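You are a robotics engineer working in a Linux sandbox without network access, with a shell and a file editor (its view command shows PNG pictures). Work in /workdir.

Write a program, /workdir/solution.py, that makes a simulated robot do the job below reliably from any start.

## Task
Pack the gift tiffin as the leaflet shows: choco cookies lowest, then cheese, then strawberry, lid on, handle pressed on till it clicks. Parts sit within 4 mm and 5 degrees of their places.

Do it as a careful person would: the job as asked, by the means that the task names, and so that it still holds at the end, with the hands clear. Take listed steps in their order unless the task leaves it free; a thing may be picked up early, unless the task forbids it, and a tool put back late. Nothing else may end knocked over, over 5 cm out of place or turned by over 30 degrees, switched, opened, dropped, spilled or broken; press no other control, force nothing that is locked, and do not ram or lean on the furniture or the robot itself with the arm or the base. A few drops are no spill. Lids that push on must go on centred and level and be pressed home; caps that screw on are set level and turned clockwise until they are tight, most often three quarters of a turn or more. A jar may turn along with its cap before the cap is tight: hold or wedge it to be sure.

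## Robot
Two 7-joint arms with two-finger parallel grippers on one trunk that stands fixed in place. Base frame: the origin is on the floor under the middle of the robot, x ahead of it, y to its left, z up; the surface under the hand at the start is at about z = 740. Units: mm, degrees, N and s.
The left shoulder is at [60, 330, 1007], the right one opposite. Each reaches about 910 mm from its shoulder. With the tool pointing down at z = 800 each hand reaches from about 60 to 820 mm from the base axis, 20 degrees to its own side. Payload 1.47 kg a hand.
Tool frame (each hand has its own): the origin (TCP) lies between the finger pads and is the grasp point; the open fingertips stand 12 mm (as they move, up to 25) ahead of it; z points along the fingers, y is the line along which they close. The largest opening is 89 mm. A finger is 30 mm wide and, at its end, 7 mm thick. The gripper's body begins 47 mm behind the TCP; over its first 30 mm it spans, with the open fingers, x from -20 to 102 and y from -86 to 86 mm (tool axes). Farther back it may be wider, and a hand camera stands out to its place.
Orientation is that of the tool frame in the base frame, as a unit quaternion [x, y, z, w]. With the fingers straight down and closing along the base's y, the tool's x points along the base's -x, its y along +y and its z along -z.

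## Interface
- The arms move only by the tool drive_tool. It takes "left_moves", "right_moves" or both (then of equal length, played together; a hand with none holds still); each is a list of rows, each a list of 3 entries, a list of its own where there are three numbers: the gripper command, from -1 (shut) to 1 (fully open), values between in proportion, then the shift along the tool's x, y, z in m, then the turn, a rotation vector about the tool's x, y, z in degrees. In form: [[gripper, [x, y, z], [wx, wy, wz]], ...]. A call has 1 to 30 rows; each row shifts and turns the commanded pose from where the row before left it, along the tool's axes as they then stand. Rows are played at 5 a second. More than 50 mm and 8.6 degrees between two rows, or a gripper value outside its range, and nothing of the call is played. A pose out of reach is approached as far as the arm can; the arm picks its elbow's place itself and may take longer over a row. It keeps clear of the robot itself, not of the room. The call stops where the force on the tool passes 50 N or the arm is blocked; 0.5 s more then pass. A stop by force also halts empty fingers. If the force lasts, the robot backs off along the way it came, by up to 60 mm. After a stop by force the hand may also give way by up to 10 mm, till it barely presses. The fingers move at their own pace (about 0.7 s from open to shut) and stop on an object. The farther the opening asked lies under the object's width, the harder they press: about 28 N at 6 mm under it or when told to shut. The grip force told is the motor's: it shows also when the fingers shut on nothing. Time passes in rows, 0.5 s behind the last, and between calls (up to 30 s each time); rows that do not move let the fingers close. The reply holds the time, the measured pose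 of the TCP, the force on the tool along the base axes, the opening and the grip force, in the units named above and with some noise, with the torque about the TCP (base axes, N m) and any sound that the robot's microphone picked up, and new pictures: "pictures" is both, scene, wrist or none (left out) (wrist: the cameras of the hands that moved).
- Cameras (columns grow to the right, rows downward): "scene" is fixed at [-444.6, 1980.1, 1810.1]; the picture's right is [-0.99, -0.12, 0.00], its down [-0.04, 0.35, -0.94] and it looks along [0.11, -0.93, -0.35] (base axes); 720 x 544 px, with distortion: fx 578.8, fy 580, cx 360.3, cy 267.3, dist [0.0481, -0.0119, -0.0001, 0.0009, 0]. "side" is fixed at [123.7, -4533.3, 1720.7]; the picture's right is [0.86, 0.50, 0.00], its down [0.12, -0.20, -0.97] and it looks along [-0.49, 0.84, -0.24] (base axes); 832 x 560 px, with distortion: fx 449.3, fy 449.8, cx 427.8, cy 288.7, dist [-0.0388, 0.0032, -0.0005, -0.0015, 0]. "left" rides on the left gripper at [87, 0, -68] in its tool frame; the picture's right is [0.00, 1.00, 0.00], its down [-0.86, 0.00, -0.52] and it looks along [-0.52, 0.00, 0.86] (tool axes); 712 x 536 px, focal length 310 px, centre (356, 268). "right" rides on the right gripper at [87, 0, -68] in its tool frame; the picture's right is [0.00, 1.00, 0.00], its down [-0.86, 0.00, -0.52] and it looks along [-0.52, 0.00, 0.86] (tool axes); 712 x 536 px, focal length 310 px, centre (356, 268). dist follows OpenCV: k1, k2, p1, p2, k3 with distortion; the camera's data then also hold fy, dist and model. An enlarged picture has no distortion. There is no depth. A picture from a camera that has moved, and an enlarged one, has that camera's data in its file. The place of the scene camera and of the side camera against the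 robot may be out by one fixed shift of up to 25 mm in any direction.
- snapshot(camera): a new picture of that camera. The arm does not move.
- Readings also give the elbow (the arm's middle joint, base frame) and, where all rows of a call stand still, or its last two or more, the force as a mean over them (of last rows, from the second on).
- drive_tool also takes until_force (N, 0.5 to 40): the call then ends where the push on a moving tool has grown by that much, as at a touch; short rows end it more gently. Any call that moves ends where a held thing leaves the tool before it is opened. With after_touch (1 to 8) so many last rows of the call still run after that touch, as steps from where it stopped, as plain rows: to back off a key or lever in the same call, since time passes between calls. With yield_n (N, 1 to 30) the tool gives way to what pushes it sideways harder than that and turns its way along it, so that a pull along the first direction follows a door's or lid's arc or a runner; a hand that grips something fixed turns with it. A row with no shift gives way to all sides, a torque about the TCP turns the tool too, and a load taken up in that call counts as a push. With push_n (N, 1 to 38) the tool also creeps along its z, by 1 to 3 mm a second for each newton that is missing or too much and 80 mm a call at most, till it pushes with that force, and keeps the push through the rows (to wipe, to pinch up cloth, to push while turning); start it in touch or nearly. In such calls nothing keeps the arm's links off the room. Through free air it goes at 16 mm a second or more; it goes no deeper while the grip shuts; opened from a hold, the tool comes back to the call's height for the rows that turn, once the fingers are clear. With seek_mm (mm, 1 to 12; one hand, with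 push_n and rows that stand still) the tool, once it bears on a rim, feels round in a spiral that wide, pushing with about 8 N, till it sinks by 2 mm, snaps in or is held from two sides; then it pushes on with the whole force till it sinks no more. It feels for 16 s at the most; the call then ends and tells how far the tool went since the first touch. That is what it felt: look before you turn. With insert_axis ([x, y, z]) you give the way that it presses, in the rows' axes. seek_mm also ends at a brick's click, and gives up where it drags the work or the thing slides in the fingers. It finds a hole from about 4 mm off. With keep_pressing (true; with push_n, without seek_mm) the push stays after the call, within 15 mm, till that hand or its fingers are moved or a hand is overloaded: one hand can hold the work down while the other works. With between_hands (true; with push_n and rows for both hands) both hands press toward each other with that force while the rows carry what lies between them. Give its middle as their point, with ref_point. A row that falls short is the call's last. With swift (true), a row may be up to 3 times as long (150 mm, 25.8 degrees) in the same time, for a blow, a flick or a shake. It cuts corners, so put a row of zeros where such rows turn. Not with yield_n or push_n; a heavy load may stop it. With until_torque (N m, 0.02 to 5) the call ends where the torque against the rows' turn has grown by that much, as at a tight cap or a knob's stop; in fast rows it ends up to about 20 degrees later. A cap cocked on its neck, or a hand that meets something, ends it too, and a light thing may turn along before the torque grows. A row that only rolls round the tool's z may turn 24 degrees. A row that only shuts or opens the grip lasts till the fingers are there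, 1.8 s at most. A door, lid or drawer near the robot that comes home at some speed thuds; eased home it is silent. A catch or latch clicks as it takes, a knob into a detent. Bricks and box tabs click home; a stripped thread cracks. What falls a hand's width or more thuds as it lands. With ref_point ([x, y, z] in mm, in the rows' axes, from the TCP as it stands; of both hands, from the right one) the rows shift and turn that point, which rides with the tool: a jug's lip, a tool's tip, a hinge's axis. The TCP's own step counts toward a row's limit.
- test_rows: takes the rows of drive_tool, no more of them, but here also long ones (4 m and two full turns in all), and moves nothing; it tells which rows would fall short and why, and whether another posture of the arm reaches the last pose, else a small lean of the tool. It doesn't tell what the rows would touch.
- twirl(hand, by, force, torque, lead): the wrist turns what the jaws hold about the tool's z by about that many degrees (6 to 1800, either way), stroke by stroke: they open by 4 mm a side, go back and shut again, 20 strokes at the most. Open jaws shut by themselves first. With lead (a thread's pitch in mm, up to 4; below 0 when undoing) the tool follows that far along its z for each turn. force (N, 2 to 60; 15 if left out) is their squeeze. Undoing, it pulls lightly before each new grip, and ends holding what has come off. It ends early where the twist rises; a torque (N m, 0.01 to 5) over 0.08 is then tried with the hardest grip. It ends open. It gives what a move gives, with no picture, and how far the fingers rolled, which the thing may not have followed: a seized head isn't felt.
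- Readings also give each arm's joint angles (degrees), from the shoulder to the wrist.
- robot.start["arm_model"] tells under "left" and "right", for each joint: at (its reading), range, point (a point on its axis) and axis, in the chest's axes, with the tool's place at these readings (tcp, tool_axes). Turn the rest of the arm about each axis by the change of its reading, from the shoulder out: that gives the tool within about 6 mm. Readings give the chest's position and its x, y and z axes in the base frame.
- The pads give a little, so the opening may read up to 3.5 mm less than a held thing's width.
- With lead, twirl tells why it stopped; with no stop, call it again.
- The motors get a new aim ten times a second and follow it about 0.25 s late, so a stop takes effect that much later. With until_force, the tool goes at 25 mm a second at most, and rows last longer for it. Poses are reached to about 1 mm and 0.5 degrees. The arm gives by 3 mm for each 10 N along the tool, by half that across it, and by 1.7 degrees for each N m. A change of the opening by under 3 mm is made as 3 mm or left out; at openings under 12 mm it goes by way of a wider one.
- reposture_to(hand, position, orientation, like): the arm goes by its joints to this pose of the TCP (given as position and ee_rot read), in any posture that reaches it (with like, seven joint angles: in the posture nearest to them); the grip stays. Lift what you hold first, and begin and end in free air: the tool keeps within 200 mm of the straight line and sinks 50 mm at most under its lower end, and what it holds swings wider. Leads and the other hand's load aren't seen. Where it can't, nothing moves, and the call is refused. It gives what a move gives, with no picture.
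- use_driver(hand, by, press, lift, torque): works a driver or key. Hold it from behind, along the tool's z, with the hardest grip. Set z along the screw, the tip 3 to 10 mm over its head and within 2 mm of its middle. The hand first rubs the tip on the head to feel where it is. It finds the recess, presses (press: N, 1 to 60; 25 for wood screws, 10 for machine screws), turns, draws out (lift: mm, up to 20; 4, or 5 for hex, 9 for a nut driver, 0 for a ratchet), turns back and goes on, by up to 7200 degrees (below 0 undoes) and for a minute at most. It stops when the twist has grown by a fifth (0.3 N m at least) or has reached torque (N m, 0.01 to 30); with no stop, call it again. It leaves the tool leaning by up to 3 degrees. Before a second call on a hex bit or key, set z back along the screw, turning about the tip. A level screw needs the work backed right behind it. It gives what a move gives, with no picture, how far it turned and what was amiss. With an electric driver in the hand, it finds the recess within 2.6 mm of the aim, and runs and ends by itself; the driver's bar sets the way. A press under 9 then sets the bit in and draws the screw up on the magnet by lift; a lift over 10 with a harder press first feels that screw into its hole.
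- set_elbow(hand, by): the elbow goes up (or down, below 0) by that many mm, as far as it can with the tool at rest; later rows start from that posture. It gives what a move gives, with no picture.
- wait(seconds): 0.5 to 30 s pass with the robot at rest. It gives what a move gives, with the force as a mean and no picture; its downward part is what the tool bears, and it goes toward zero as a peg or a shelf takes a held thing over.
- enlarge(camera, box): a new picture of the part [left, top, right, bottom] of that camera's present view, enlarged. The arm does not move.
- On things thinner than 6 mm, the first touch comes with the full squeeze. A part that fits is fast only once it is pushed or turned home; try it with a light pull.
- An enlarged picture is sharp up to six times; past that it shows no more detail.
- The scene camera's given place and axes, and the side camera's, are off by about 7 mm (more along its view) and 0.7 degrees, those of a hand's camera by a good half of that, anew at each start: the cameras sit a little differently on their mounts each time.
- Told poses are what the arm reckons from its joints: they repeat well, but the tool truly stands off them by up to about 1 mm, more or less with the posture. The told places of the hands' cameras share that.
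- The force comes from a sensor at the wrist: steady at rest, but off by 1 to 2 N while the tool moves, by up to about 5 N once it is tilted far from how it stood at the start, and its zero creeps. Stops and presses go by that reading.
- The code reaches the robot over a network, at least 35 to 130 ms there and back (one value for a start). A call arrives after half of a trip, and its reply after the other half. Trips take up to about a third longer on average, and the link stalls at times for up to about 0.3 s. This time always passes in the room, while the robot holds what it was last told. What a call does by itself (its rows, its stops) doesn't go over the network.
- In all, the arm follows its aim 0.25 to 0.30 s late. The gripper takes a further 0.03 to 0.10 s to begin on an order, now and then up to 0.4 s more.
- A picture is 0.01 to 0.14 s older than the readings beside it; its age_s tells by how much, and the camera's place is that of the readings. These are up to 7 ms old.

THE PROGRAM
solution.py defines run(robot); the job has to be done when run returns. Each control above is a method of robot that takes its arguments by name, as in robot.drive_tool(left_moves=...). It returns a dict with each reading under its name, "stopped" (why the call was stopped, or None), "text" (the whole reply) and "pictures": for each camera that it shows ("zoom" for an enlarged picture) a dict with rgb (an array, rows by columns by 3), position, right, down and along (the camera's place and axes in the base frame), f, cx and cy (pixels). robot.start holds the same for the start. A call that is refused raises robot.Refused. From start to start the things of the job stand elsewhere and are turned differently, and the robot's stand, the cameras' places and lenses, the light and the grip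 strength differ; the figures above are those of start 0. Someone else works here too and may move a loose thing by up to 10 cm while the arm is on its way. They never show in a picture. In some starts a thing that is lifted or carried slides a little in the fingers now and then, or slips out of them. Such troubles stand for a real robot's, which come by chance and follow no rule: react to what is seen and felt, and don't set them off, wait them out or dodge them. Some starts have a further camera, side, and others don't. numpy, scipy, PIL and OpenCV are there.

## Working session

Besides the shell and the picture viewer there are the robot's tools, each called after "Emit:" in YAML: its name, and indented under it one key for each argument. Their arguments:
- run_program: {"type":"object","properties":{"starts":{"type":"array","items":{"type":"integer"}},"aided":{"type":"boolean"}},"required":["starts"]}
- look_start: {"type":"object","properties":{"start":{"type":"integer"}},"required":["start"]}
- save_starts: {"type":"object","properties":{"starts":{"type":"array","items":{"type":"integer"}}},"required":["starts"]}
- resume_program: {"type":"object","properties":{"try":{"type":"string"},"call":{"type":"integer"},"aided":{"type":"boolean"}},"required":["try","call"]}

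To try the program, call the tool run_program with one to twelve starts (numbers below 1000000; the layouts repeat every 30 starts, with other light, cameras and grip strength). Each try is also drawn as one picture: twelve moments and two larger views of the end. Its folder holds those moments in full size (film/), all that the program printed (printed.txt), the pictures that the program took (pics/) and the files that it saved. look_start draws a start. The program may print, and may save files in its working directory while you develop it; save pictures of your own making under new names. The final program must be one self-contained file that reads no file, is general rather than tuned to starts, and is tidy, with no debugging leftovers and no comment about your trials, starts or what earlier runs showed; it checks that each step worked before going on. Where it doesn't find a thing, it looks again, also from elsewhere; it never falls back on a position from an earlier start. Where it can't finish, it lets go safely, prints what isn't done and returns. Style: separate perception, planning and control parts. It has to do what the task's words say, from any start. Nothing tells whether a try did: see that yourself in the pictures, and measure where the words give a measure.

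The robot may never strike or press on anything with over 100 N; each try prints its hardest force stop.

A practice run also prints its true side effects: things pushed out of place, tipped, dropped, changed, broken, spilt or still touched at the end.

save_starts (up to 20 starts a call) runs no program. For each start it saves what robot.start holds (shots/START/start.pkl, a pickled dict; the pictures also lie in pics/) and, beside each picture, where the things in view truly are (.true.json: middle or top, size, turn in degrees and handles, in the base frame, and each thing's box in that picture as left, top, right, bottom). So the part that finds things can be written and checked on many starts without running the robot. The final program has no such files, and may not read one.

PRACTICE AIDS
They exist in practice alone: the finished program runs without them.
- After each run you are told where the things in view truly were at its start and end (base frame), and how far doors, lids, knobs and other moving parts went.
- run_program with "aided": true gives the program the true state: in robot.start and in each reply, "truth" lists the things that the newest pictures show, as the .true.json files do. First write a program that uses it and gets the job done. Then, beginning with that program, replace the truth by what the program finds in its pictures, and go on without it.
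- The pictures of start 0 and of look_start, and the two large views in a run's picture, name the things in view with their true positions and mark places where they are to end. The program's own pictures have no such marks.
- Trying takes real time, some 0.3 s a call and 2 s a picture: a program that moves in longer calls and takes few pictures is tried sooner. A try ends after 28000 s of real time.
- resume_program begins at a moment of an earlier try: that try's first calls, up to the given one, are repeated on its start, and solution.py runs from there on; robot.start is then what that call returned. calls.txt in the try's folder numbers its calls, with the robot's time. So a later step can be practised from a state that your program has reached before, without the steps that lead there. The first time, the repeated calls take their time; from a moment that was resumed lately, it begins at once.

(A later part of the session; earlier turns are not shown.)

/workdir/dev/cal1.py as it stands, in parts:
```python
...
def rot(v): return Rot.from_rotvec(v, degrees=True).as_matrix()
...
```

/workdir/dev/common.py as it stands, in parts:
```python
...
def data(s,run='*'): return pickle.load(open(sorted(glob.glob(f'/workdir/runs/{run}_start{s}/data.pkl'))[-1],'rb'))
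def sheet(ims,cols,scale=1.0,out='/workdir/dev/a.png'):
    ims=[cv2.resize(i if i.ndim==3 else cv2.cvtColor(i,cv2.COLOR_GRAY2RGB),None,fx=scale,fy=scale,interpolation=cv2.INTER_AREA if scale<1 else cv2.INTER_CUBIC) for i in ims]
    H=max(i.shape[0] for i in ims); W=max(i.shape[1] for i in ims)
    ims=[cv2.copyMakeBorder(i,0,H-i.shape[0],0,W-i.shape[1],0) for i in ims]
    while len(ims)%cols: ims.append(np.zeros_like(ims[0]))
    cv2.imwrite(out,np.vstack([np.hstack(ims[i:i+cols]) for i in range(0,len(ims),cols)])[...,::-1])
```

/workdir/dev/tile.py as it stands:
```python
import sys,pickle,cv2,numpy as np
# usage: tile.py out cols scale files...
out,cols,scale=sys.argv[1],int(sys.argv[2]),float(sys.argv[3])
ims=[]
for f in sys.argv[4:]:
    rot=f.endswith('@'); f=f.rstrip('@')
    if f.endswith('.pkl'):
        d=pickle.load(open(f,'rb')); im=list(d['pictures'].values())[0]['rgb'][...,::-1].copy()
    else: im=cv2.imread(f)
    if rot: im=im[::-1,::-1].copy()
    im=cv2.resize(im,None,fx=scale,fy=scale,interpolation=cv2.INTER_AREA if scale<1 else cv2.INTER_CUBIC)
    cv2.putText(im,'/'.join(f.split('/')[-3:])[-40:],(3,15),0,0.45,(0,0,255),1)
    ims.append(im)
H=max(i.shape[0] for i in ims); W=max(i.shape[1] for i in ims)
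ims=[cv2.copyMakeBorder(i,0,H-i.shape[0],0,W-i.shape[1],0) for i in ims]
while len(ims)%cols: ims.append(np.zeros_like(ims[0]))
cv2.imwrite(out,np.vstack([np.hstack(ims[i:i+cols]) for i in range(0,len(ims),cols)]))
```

View /workdir/dev/a.png

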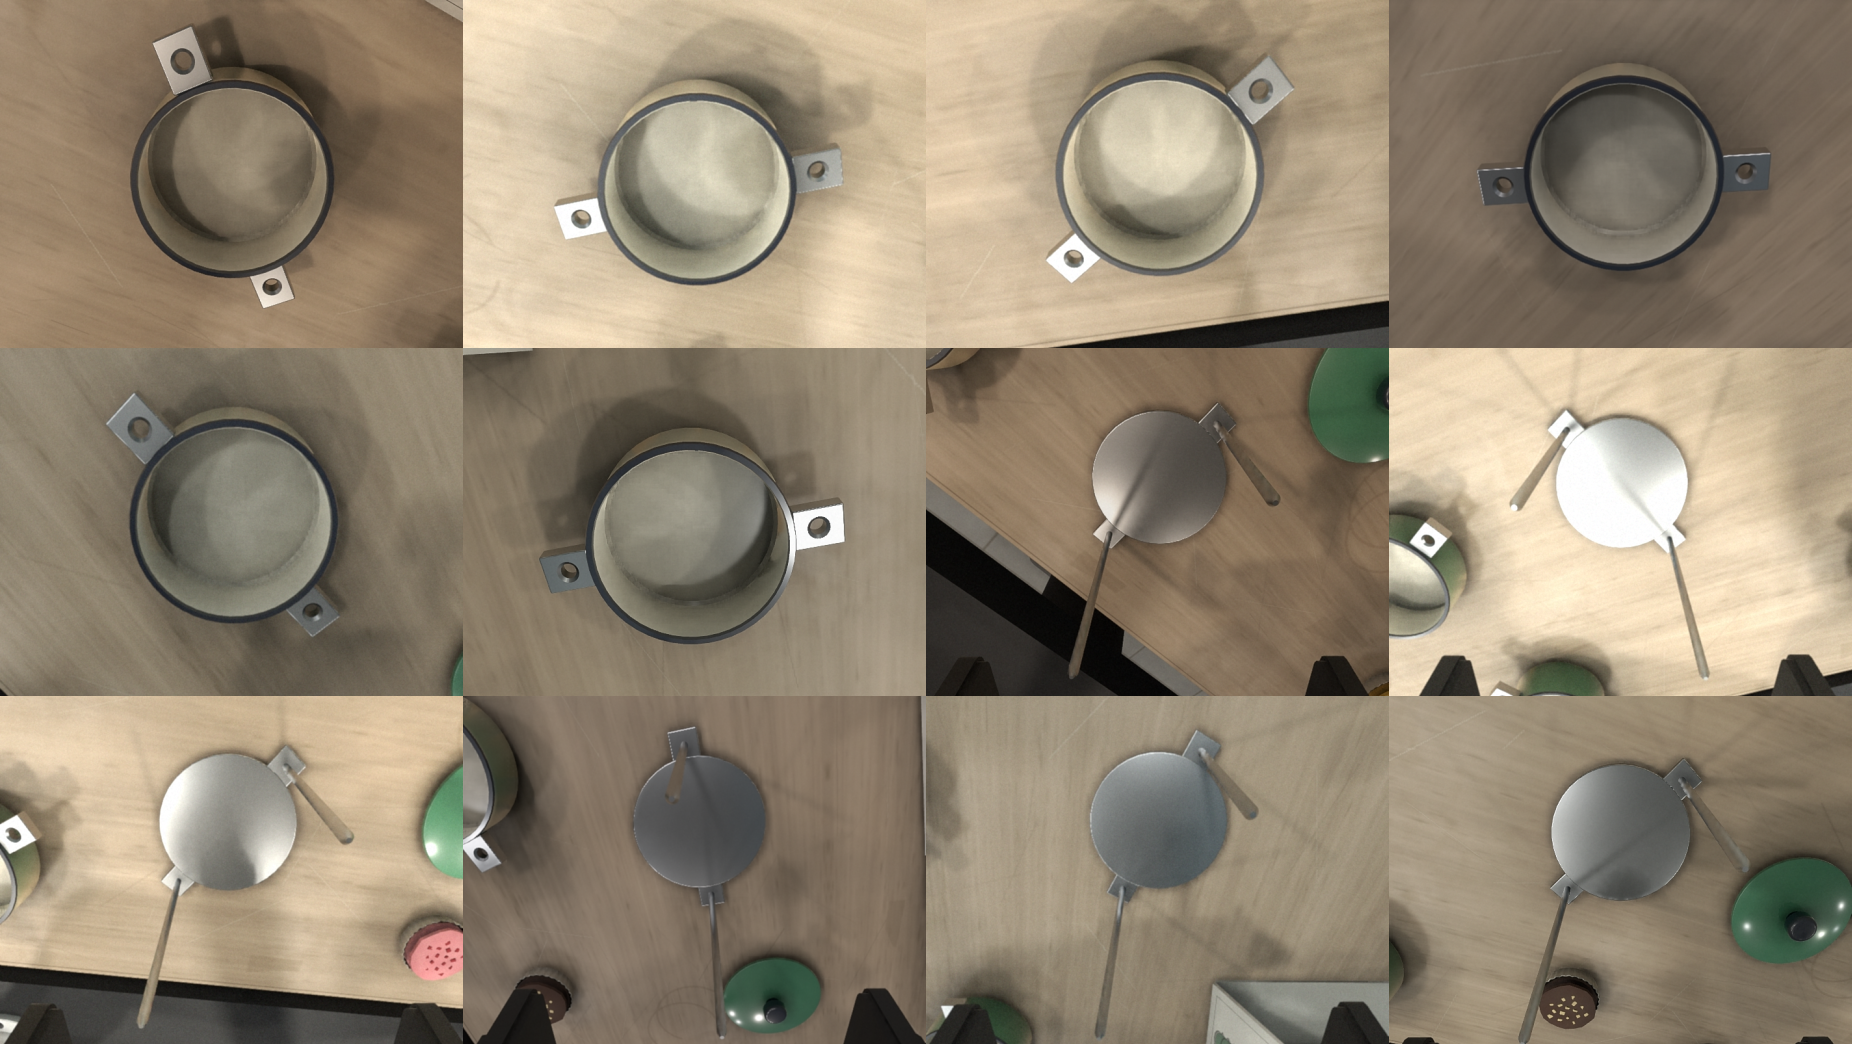

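View /workdir/dev/b.png

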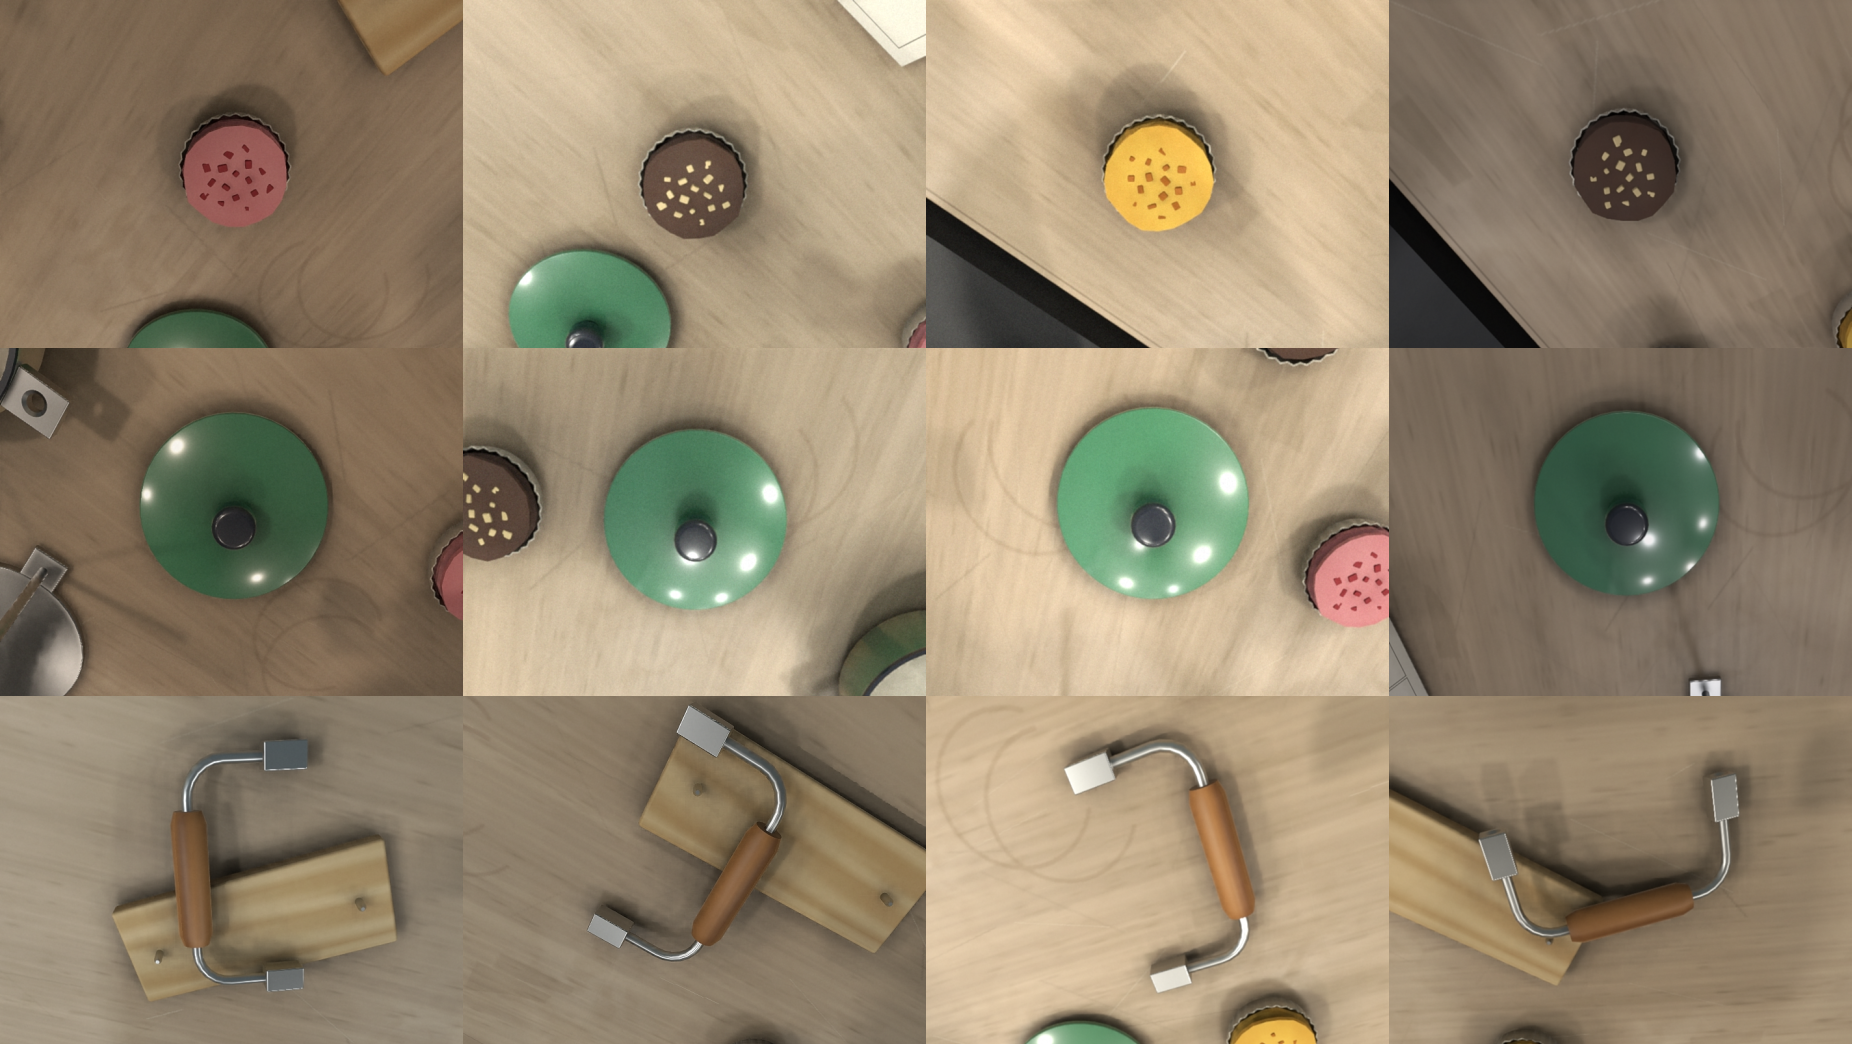

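```bash
mkdir -p /workdir/dev/src; cd /workdir/dev; cat > geo.py <<'EOF'
from common import *
from cal1 import rot
from scipy import ndimage
from scipy.optimize import minimize
cal=pickle.load(open('cal1.pkl','rb'))
def unit(v): return v/np.linalg.norm(v,axis=-1,keepdims=True)
class View:
    def __init__(s,p,x):
        A=np.array([p['right'],p['down'],p['along']]).T
        s.o=p['position']+A@x[:3]; s.A=A@rot(x[3:]); s.f=p['f']; s.c=np.array([p['cx'],p['cy']])-0.5; s.rgb=p['rgb']
        L=np.log(cv2.GaussianBlur(s.rgb.astype('f'),(0,0),0.7)+12)
        s.F=L@np.array([[1/3,1/3,1/3],[2,-2,0],[0,2,-2]],'f').T
    def proj(s,X):
        Y=(X-s.o)@s.A; return s.c+s.f*Y[...,:2]/Y[...,2:]
    def sample(s,X,im=None):
        uv=s.proj(X).astype('f'); return cv2.remap(s.F if im is None else im,uv[...,0],uv[...,1],cv2.INTER_LINEAR,borderMode=cv2.BORDER_REPLICATE)
def view(s,e): h=int(e['hand']=='right'); return View(e['pic'],cal[s][0][6*h:6*h+6])
if __name__=='__main__':
    import sys
    ims=[]
    for name,z,half in [('enamel tin',785,75),('frame',745,75),('lid',749,75),('cookie',767,37.5),('cookie',752,37.5),('handle',749,75)]:
        acc=[]
        for s in range(30,42):
            for e in data(s):
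                if name in e['tag']:
                    ts=[t for t in e['truth'] if t['name']==e['tag']]
                    t=min(ts,key=lambda t:np.linalg.norm(t['centre'][:2]-e['pose'][0][:2]))
                    if name=='handle' and t['foot_top_z'][1]>759: continue
                    g=np.arange(-299.5,300)*half/300
                    xs,ys=np.meshgrid(g,-g)
                    X=np.stack([xs,ys,0*xs],-1)@rot([0,0,t['yaw']]).T+[*t['centre'][:2],z]
                    im=view(s,e).sample(X,e['pic']['rgb']).astype(float); acc.append(im*140/np.median(im))
        m=np.mean(acc,0).clip(0,255).astype(np.uint8)
        for k in range(-7,8):
            q=int(300+k*40); m[q,::4]=(255,0,0); m[::4,q]=(255,0,0)
        ims.append(m)
    sheet(ims,3)
EOF
python geo.py
```

```text
(no output)
```

View /workdir/dev/a.png

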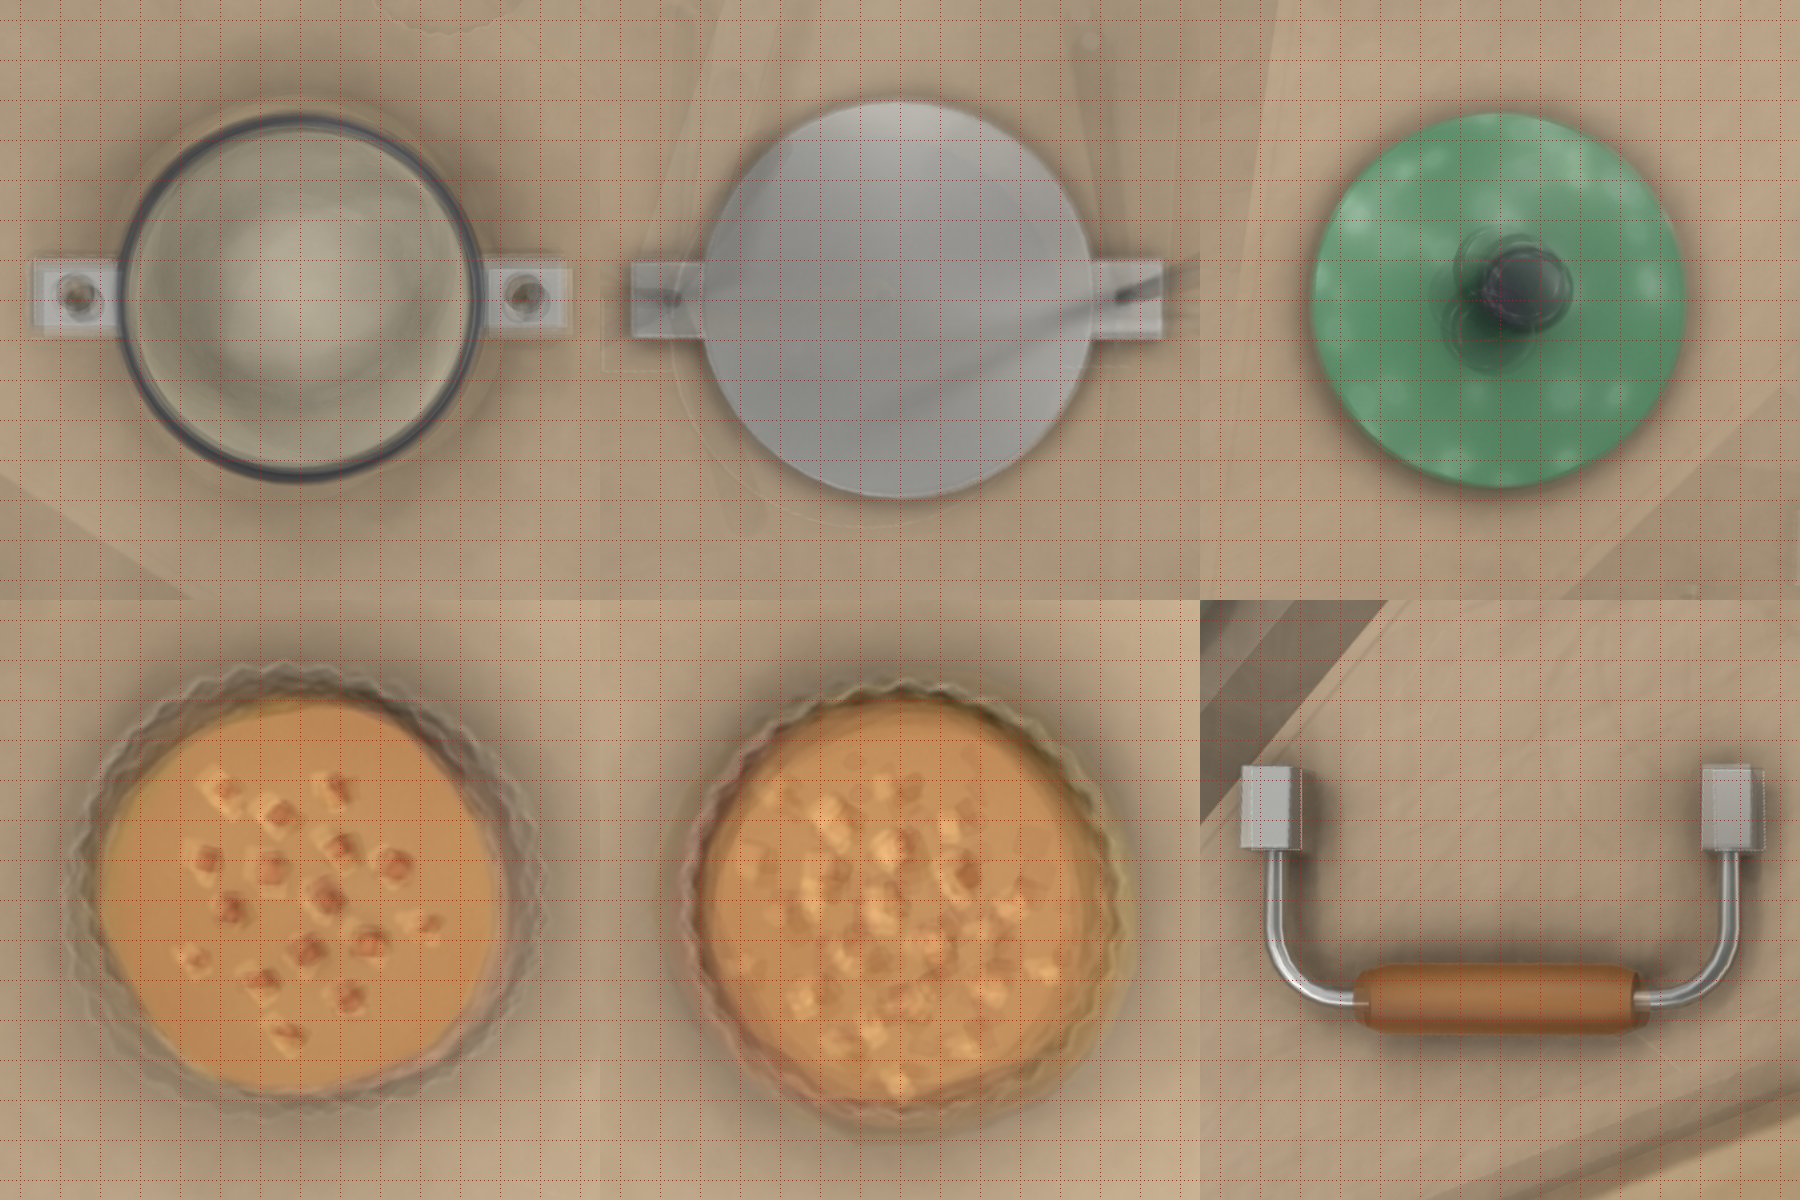

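```bash
cd /workdir/dev; cat > src/1_geometry.py <<'EOF'
"""Packs the gift tiffin: three tins with their cookies on the frame, then the lid and the handle.

Units are mm, degrees and N. A pose is a 4 x 4 matrix, in the base frame unless said otherwise.
Sections: geometry, part shapes, perception, planning, control, the job.
"""
import itertools
from dataclasses import dataclass, field

import cv2
import numpy as np
from scipy import ndimage
from scipy.optimize import least_squares
from scipy.spatial.transform import Rotation


class Trouble(Exception):
    """A step did not work out."""


# ======================================================================================
# Geometry
# ======================================================================================

X, Y, Z = np.eye(3)


def unit(vectors):
    return vectors / (np.linalg.norm(vectors, axis=-1, keepdims=True) + 1e-9)


def wrap(angle):
    return (angle + 180) % 360 - 180


def heading(vector):
    return np.degrees(np.arctan2(vector[1], vector[0]))


def rotation(turn):
    return Rotation.from_rotvec(turn, degrees=True).as_matrix()


def turn_of(pose):
    return Rotation.from_matrix(pose[:3, :3]).as_rotvec(degrees=True)


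def turn_between(a, b):
    """The shortest turn that takes direction a to direction b."""
    axis = np.cross(a, b)
    return unit(axis) * np.degrees(np.arctan2(np.linalg.norm(axis), a @ b))


def make_pose(place=(0, 0, 0), turn=(0, 0, 0)):
    pose = np.eye(4)
    pose[:3, :3], pose[:3, 3] = rotation(turn), place
    return pose


def shift(x=0.0, y=0.0, z=0.0):
    return make_pose((x, y, z))


def spin(turn):
    return make_pose(turn=turn)


def inverse(pose):
    return np.linalg.inv(pose)


def transform(pose, points):
    return points @ pose[:3, :3].T + pose[:3, 3]


def distance(a, b):
    return np.linalg.norm(a[:3, 3] - b[:3, 3])


def tilt_of(pose):
    return np.degrees(np.arccos(np.clip(pose[2, 2], -1, 1)))


EOF
cat > src/2_shapes.py <<'EOF'
# ======================================================================================
# Part shapes
# ======================================================================================
# An outline is an array with one row for each edge point: place (3), tangent (3), the radius
# of the round bar whose side the edge is (0 for a sharp edge), and the way the colour changes
# across the edge (3: brightness, red over green, green over blue; zeros for "any way").

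TABLE = 740.0
FRAME_PLATE, ROD_TOP, ROD_OFFSET = 4.0, 161.0, 57.0
TIN_HEIGHT, TIN_FLOOR, EAR_TOP = 45.0, 6.0, 38.0
COOKIE_HEIGHT, COOKIE_WIDTH = 27.0, 53.5
LID_PLUG, LID_HEIGHT = 6.0, 33.0
HANDLE_LEG, GRIP_RADIUS, SOCKET_DEPTH = 58.0, 9.0, 14.0
ANY_COLOUR = (0, 0, 0)


def edge_rows(points, tangents, bar, colour):
    rows = np.c_[points, tangents, np.tile([bar, *unit(np.array(colour, float))], (len(points), 1))]
    if bar:
        return np.vstack([rows, rows * [1, 1, 1, -1, -1, -1, 1, 1, 1, 1]])
    return rows


def arc(radius, centre, colour=ANY_COLOUR, bar=0.0, span=(0, 360), axes=(X, Y)):
    count = max(8, int(np.radians(span[1] - span[0]) * radius / 3))
    angles = np.radians(span[0] + (np.arange(count) + 0.5) / count * (span[1] - span[0]))
    cos, sin = np.cos(angles)[:, None], np.sin(angles)[:, None]
    return edge_rows(centre + radius * (cos * axes[0] + sin * axes[1]),
                     cos * axes[1] - sin * axes[0], bar, colour)


def lines(corners, colour=ANY_COLOUR, bar=0.0):
    rows = []
    for a, b in itertools.pairwise(np.array(corners, float)):
        count = max(2, int(np.linalg.norm(b - a) / 3))
        points = a + (np.arange(count)[:, None] + 0.5) / count * (b - a)
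        rows.append(edge_rows(points, np.tile(unit(b - a), (count, 1)), bar, colour))
    return np.vstack(rows)


def placed(pose, outline):
    return np.c_[transform(pose, outline[:, :3]), outline[:, 3:6] @ pose[:3, :3].T, outline[:, 6:]]


def both_ends(*outlines):
    one = np.vstack(outlines)
    return np.vstack([one, placed(spin(180 * Z), one)])


def tab(start, end, z):
    return lines([(start, -10, z), (end, -10, z), (end, 10, z), (start, 10, z)])


@dataclass(eq=False)
class Shape:
    """main is the outline that a part is spotted by; details fix how it is turned."""
    main: np.ndarray
    details: np.ndarray = field(default_factory=lambda: np.zeros((0, 10)))
    main_yaws: tuple = (0,)
    detail_yaws: tuple = (0,)
    resting: np.ndarray = field(default_factory=lambda: np.eye(4))

    def __post_init__(self):
        self.outline = np.vstack([self.main, self.details])
        self.points = self.outline[:, :3]


def cookie_shape(colour):
    return Shape(arc(24.8, COOKIE_HEIGHT * Z, colour))


HALF_TURN = tuple(range(0, 180, 2))
GRIP_WOOD = (0.3, -0.6, -0.7)
EARS = both_ends(tab(50, 68, EAR_TOP), arc(5.3, (ROD_OFFSET, 0, EAR_TOP)))
KNOB = arc(9.8, (LID_HEIGHT - 1.5) * Z, (0.5, -0.7, 0.5))
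TIN = Shape(arc(44.5, (TIN_HEIGHT - 1.3) * Z, (0.85, 0.25, 0.45), bar=1.7), EARS,
            detail_yaws=HALF_TURN)
FRAME = Shape(arc(49.8, FRAME_PLATE * Z, (0, 0.6, 0.8)),
              both_ends(tab(51, 67, FRAME_PLATE),
                        lines([(ROD_OFFSET, 0, 15), (ROD_OFFSET, 0, ROD_TOP - 8)], bar=2.5)[::2]),
              detail_yaws=HALF_TURN)
LID = Shape(arc(47, (LID_PLUG + 2.5) * Z, (0.1, 1, 0)), KNOB)
COOKIES = {'choco': cookie_shape((0.95, -0.15, 0.25)), 'cheese': cookie_shape((0, -0.2, -1)),
           'strawberry': cookie_shape((0, -0.8, 0.6))}
HANDLE = Shape(lines([(-30, 0, 0), (30, 0, 0)], GRIP_WOOD, GRIP_RADIUS),
               both_ends(arc(18, (39, 0, -18), bar=2.4, span=(0, 90), axes=(X, Z)),
                         lines([(ROD_OFFSET, 0, -18), (ROD_OFFSET, 0, -35)], bar=2.4),
                         *[lines([(50.5, y, -37), (63.5, y, -37), (63.5, y, -HANDLE_LEG),
                                  (50.5, y, -HANDLE_LEG), (50.5, y, -37)]) for y in (6.5,)]),
               main_yaws=tuple(range(0, 180, 10)), detail_yaws=(0, 180),
               resting=make_pose(GRIP_RADIUS * Z, 90 * X))
REST = Shape(lines([(-75, -30, 12), (75, -30, 12), (75, 30, 12), (-75, 30, 12), (-75, -30, 12)],
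                   (-0.5, 0, -0.85)), main_yaws=tuple(range(0, 180, 5)))


EOF
cat > colours.py <<'EOF'
from geo import *
import collections
exec(open('src/1_geometry.py').read()); exec(open('src/2_shapes.py').read())
def shape_of(n):
    for k,v in dict(frame=FRAME,lid=LID,rest=REST,carrying=HANDLE,**COOKIES).items():
        if k in n: return v
    return TIN if n=='enamel tin' else None
acc=collections.defaultdict(list); col=collections.defaultdict(list)
for s in range(30,42):
    for e in data(s):
        v=view(s,e)
        for t in e['truth']:
            S=shape_of(t['name'])
            if S is None: continue
            P=make_pose([*t['centre'][:2],740],t['yaw']*Z)@S.resting
            if S is HANDLE:
                if t['foot_top_z'][1]>759: continue
                P=P@shift(z=24.5)
            o=placed(P,S.main); n=unit(np.cross(o[:,3:6],v.o-o[:,:3])); p=o[:,:3]+n*o[:,6:7]
            uv=v.proj(p)
            if uv.min()<0 or uv[:,0].max()>711 or uv[:,1].max()>(320 if e['tag'] in('start','survey') else 535) or np.linalg.norm(v.o-P[:3,3])>600: continue
            a,b=v.sample((p+1.7*n)[None])[0],v.sample((p-1.7*n)[None])[0]
            acc[t['name']].append(np.median(a-b,0))
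            col[t['name']].append(np.median(v.sample((p-5*n)[None])[0],0))
for k,a in acc.items():
    a=np.array(a); m=unit(unit(a).mean(0)); print(k,len(a),m,'len',np.percentile(a@m,[0,5,50,95]),'cos',np.percentile(unit(a)@m,[0,5,50]))
    print('     colour',np.percentile(col[k],[1,50,99],axis=0).T.ravel())
EOF
python colours.py
```

```text
tiffin carrier frame 70 [-0.4   0.58  0.71] len [-0.01  0.13  0.27  0.42] cos [-0.24  0.65  0.92]
     colour [ 4.49  5.01  5.59 -0.15  0.    0.11 -0.05  0.06  0.14]
enamel tin 124 [0.94 0.12 0.32] len [0.03 0.16 0.37 0.66] cos [0.33 0.93 0.99]
     colour [4.49 4.92 5.28 0.02 0.1  0.2  0.16 0.26 0.36]
strawberry cookie stack 63 [-0.45 -0.77  0.44] len [0.11 0.16 0.32 0.52] cos [0.43 0.84 0.98]
     colour [ 4.59  5.04  5.35  0.68  0.79  0.93 -0.07  0.03  0.1 ]
enamel lid 86 [ 0.04  0.99 -0.15] len [0.28 0.31 0.57 1.01] cos [0.95 0.97 0.99]
     colour [ 4.34  4.68  5.08 -0.88 -0.73 -0.45  0.38  0.49  0.6 ]
handle rest 57 [-0.93 -0.01 -0.36] len [0.17 0.19 0.27 0.38] cos [0.87 0.94 0.99]
     colour [4.79 5.06 5.4  0.21 0.29 0.41 0.49 0.57 0.71]
choco cookie stack 68 [ 0.93 -0.37  0.04] len [-0.09  0.03  0.22  0.48] cos [-0.69  0.71  0.99]
     colour [3.97 4.35 4.58 0.26 0.44 0.55 0.2  0.34 0.41]
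cheese cookie stack 63 [-0.25 -0.15 -0.96] len [0.17 0.32 0.52 0.93] cos [0.91 0.95 0.99]
     colour [4.7  5.03 5.28 0.18 0.42 0.51 1.36 1.45 1.57]
carrying handle 26 [ 0.32 -0.62 -0.72] len [0.34 0.36 0.49 0.71] cos [0.87 0.98 1.  ]
     colour [4.4  4.67 4.96 0.57 0.64 0.75 0.7  0.77 0.89]
```

```bash
cd /workdir/dev; ls ../runs/006_start0 ../runs/007_start28 ../runs/005_start0; python tile.py a.png 4 0.65 ../runs/006_start0/{tin0_b,tin0_c,tin1_c,tin1_e,ck0_b,ck0_c,ck1_d,lid_b}.pkl ../runs/007_start28/{h3,h5,h10,h13}.pkl
```

```text
../runs/005_start0:
calls.txt
f_0.pkl
f_54.pkl
f_89.pkl
film
film.png
g_0.pkl
g_180.pkl
g_180z.pkl
g_270.pkl
g_45.pkl
g_90.pkl
g_90_0.pkl
g_90_0z.pkl
g_90_54.pkl
g_90_54z.pkl
g_front.pkl
g_front_w.pkl
pics
printed.txt
scene.pkl
solution.py

../runs/006_start0:
calls.txt
ck0_a.pkl
ck0_b.pkl
ck0_c.pkl
ck0_d.pkl
ck0_e.pkl
ck1_a.pkl
ck1_b.pkl
ck1_c.pkl
ck1_d.pkl
ck1_e.pkl
ck2_a.pkl
ck2_b.pkl
ck2_c.pkl
ck2_d.pkl
ck2_e.pkl
film
film.png
lid_a.pkl
lid_b.pkl
lid_c.pkl
lid_d.pkl
pics
printed.txt
solution.py
tin0_a.pkl
tin0_b.pkl
tin0_c.pkl
tin0_d.pkl
tin0_e.pkl
tin1_a.pkl
tin1_b.pkl
tin1_c.pkl
tin1_d.pkl
tin1_e.pkl
tin2_a.pkl
tin2_b.pkl
tin2_c.pkl
tin2_d.pkl
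tin2_e.pkl

../runs/007_start28:
calls.txt
film
film.png
h0.pkl
h1.pkl
h10.pkl
h11.pkl
h12.pkl
h13.pkl
h2.pkl
h3.pkl
h4.pkl
h5.pkl
h6.pkl
h7.pkl
h8.pkl
h9.pkl
pics
printed.txt
s0.pkl
s1.pkl
s2.pkl
s3.pkl
s4.pkl
s5.pkl
solution.py
```

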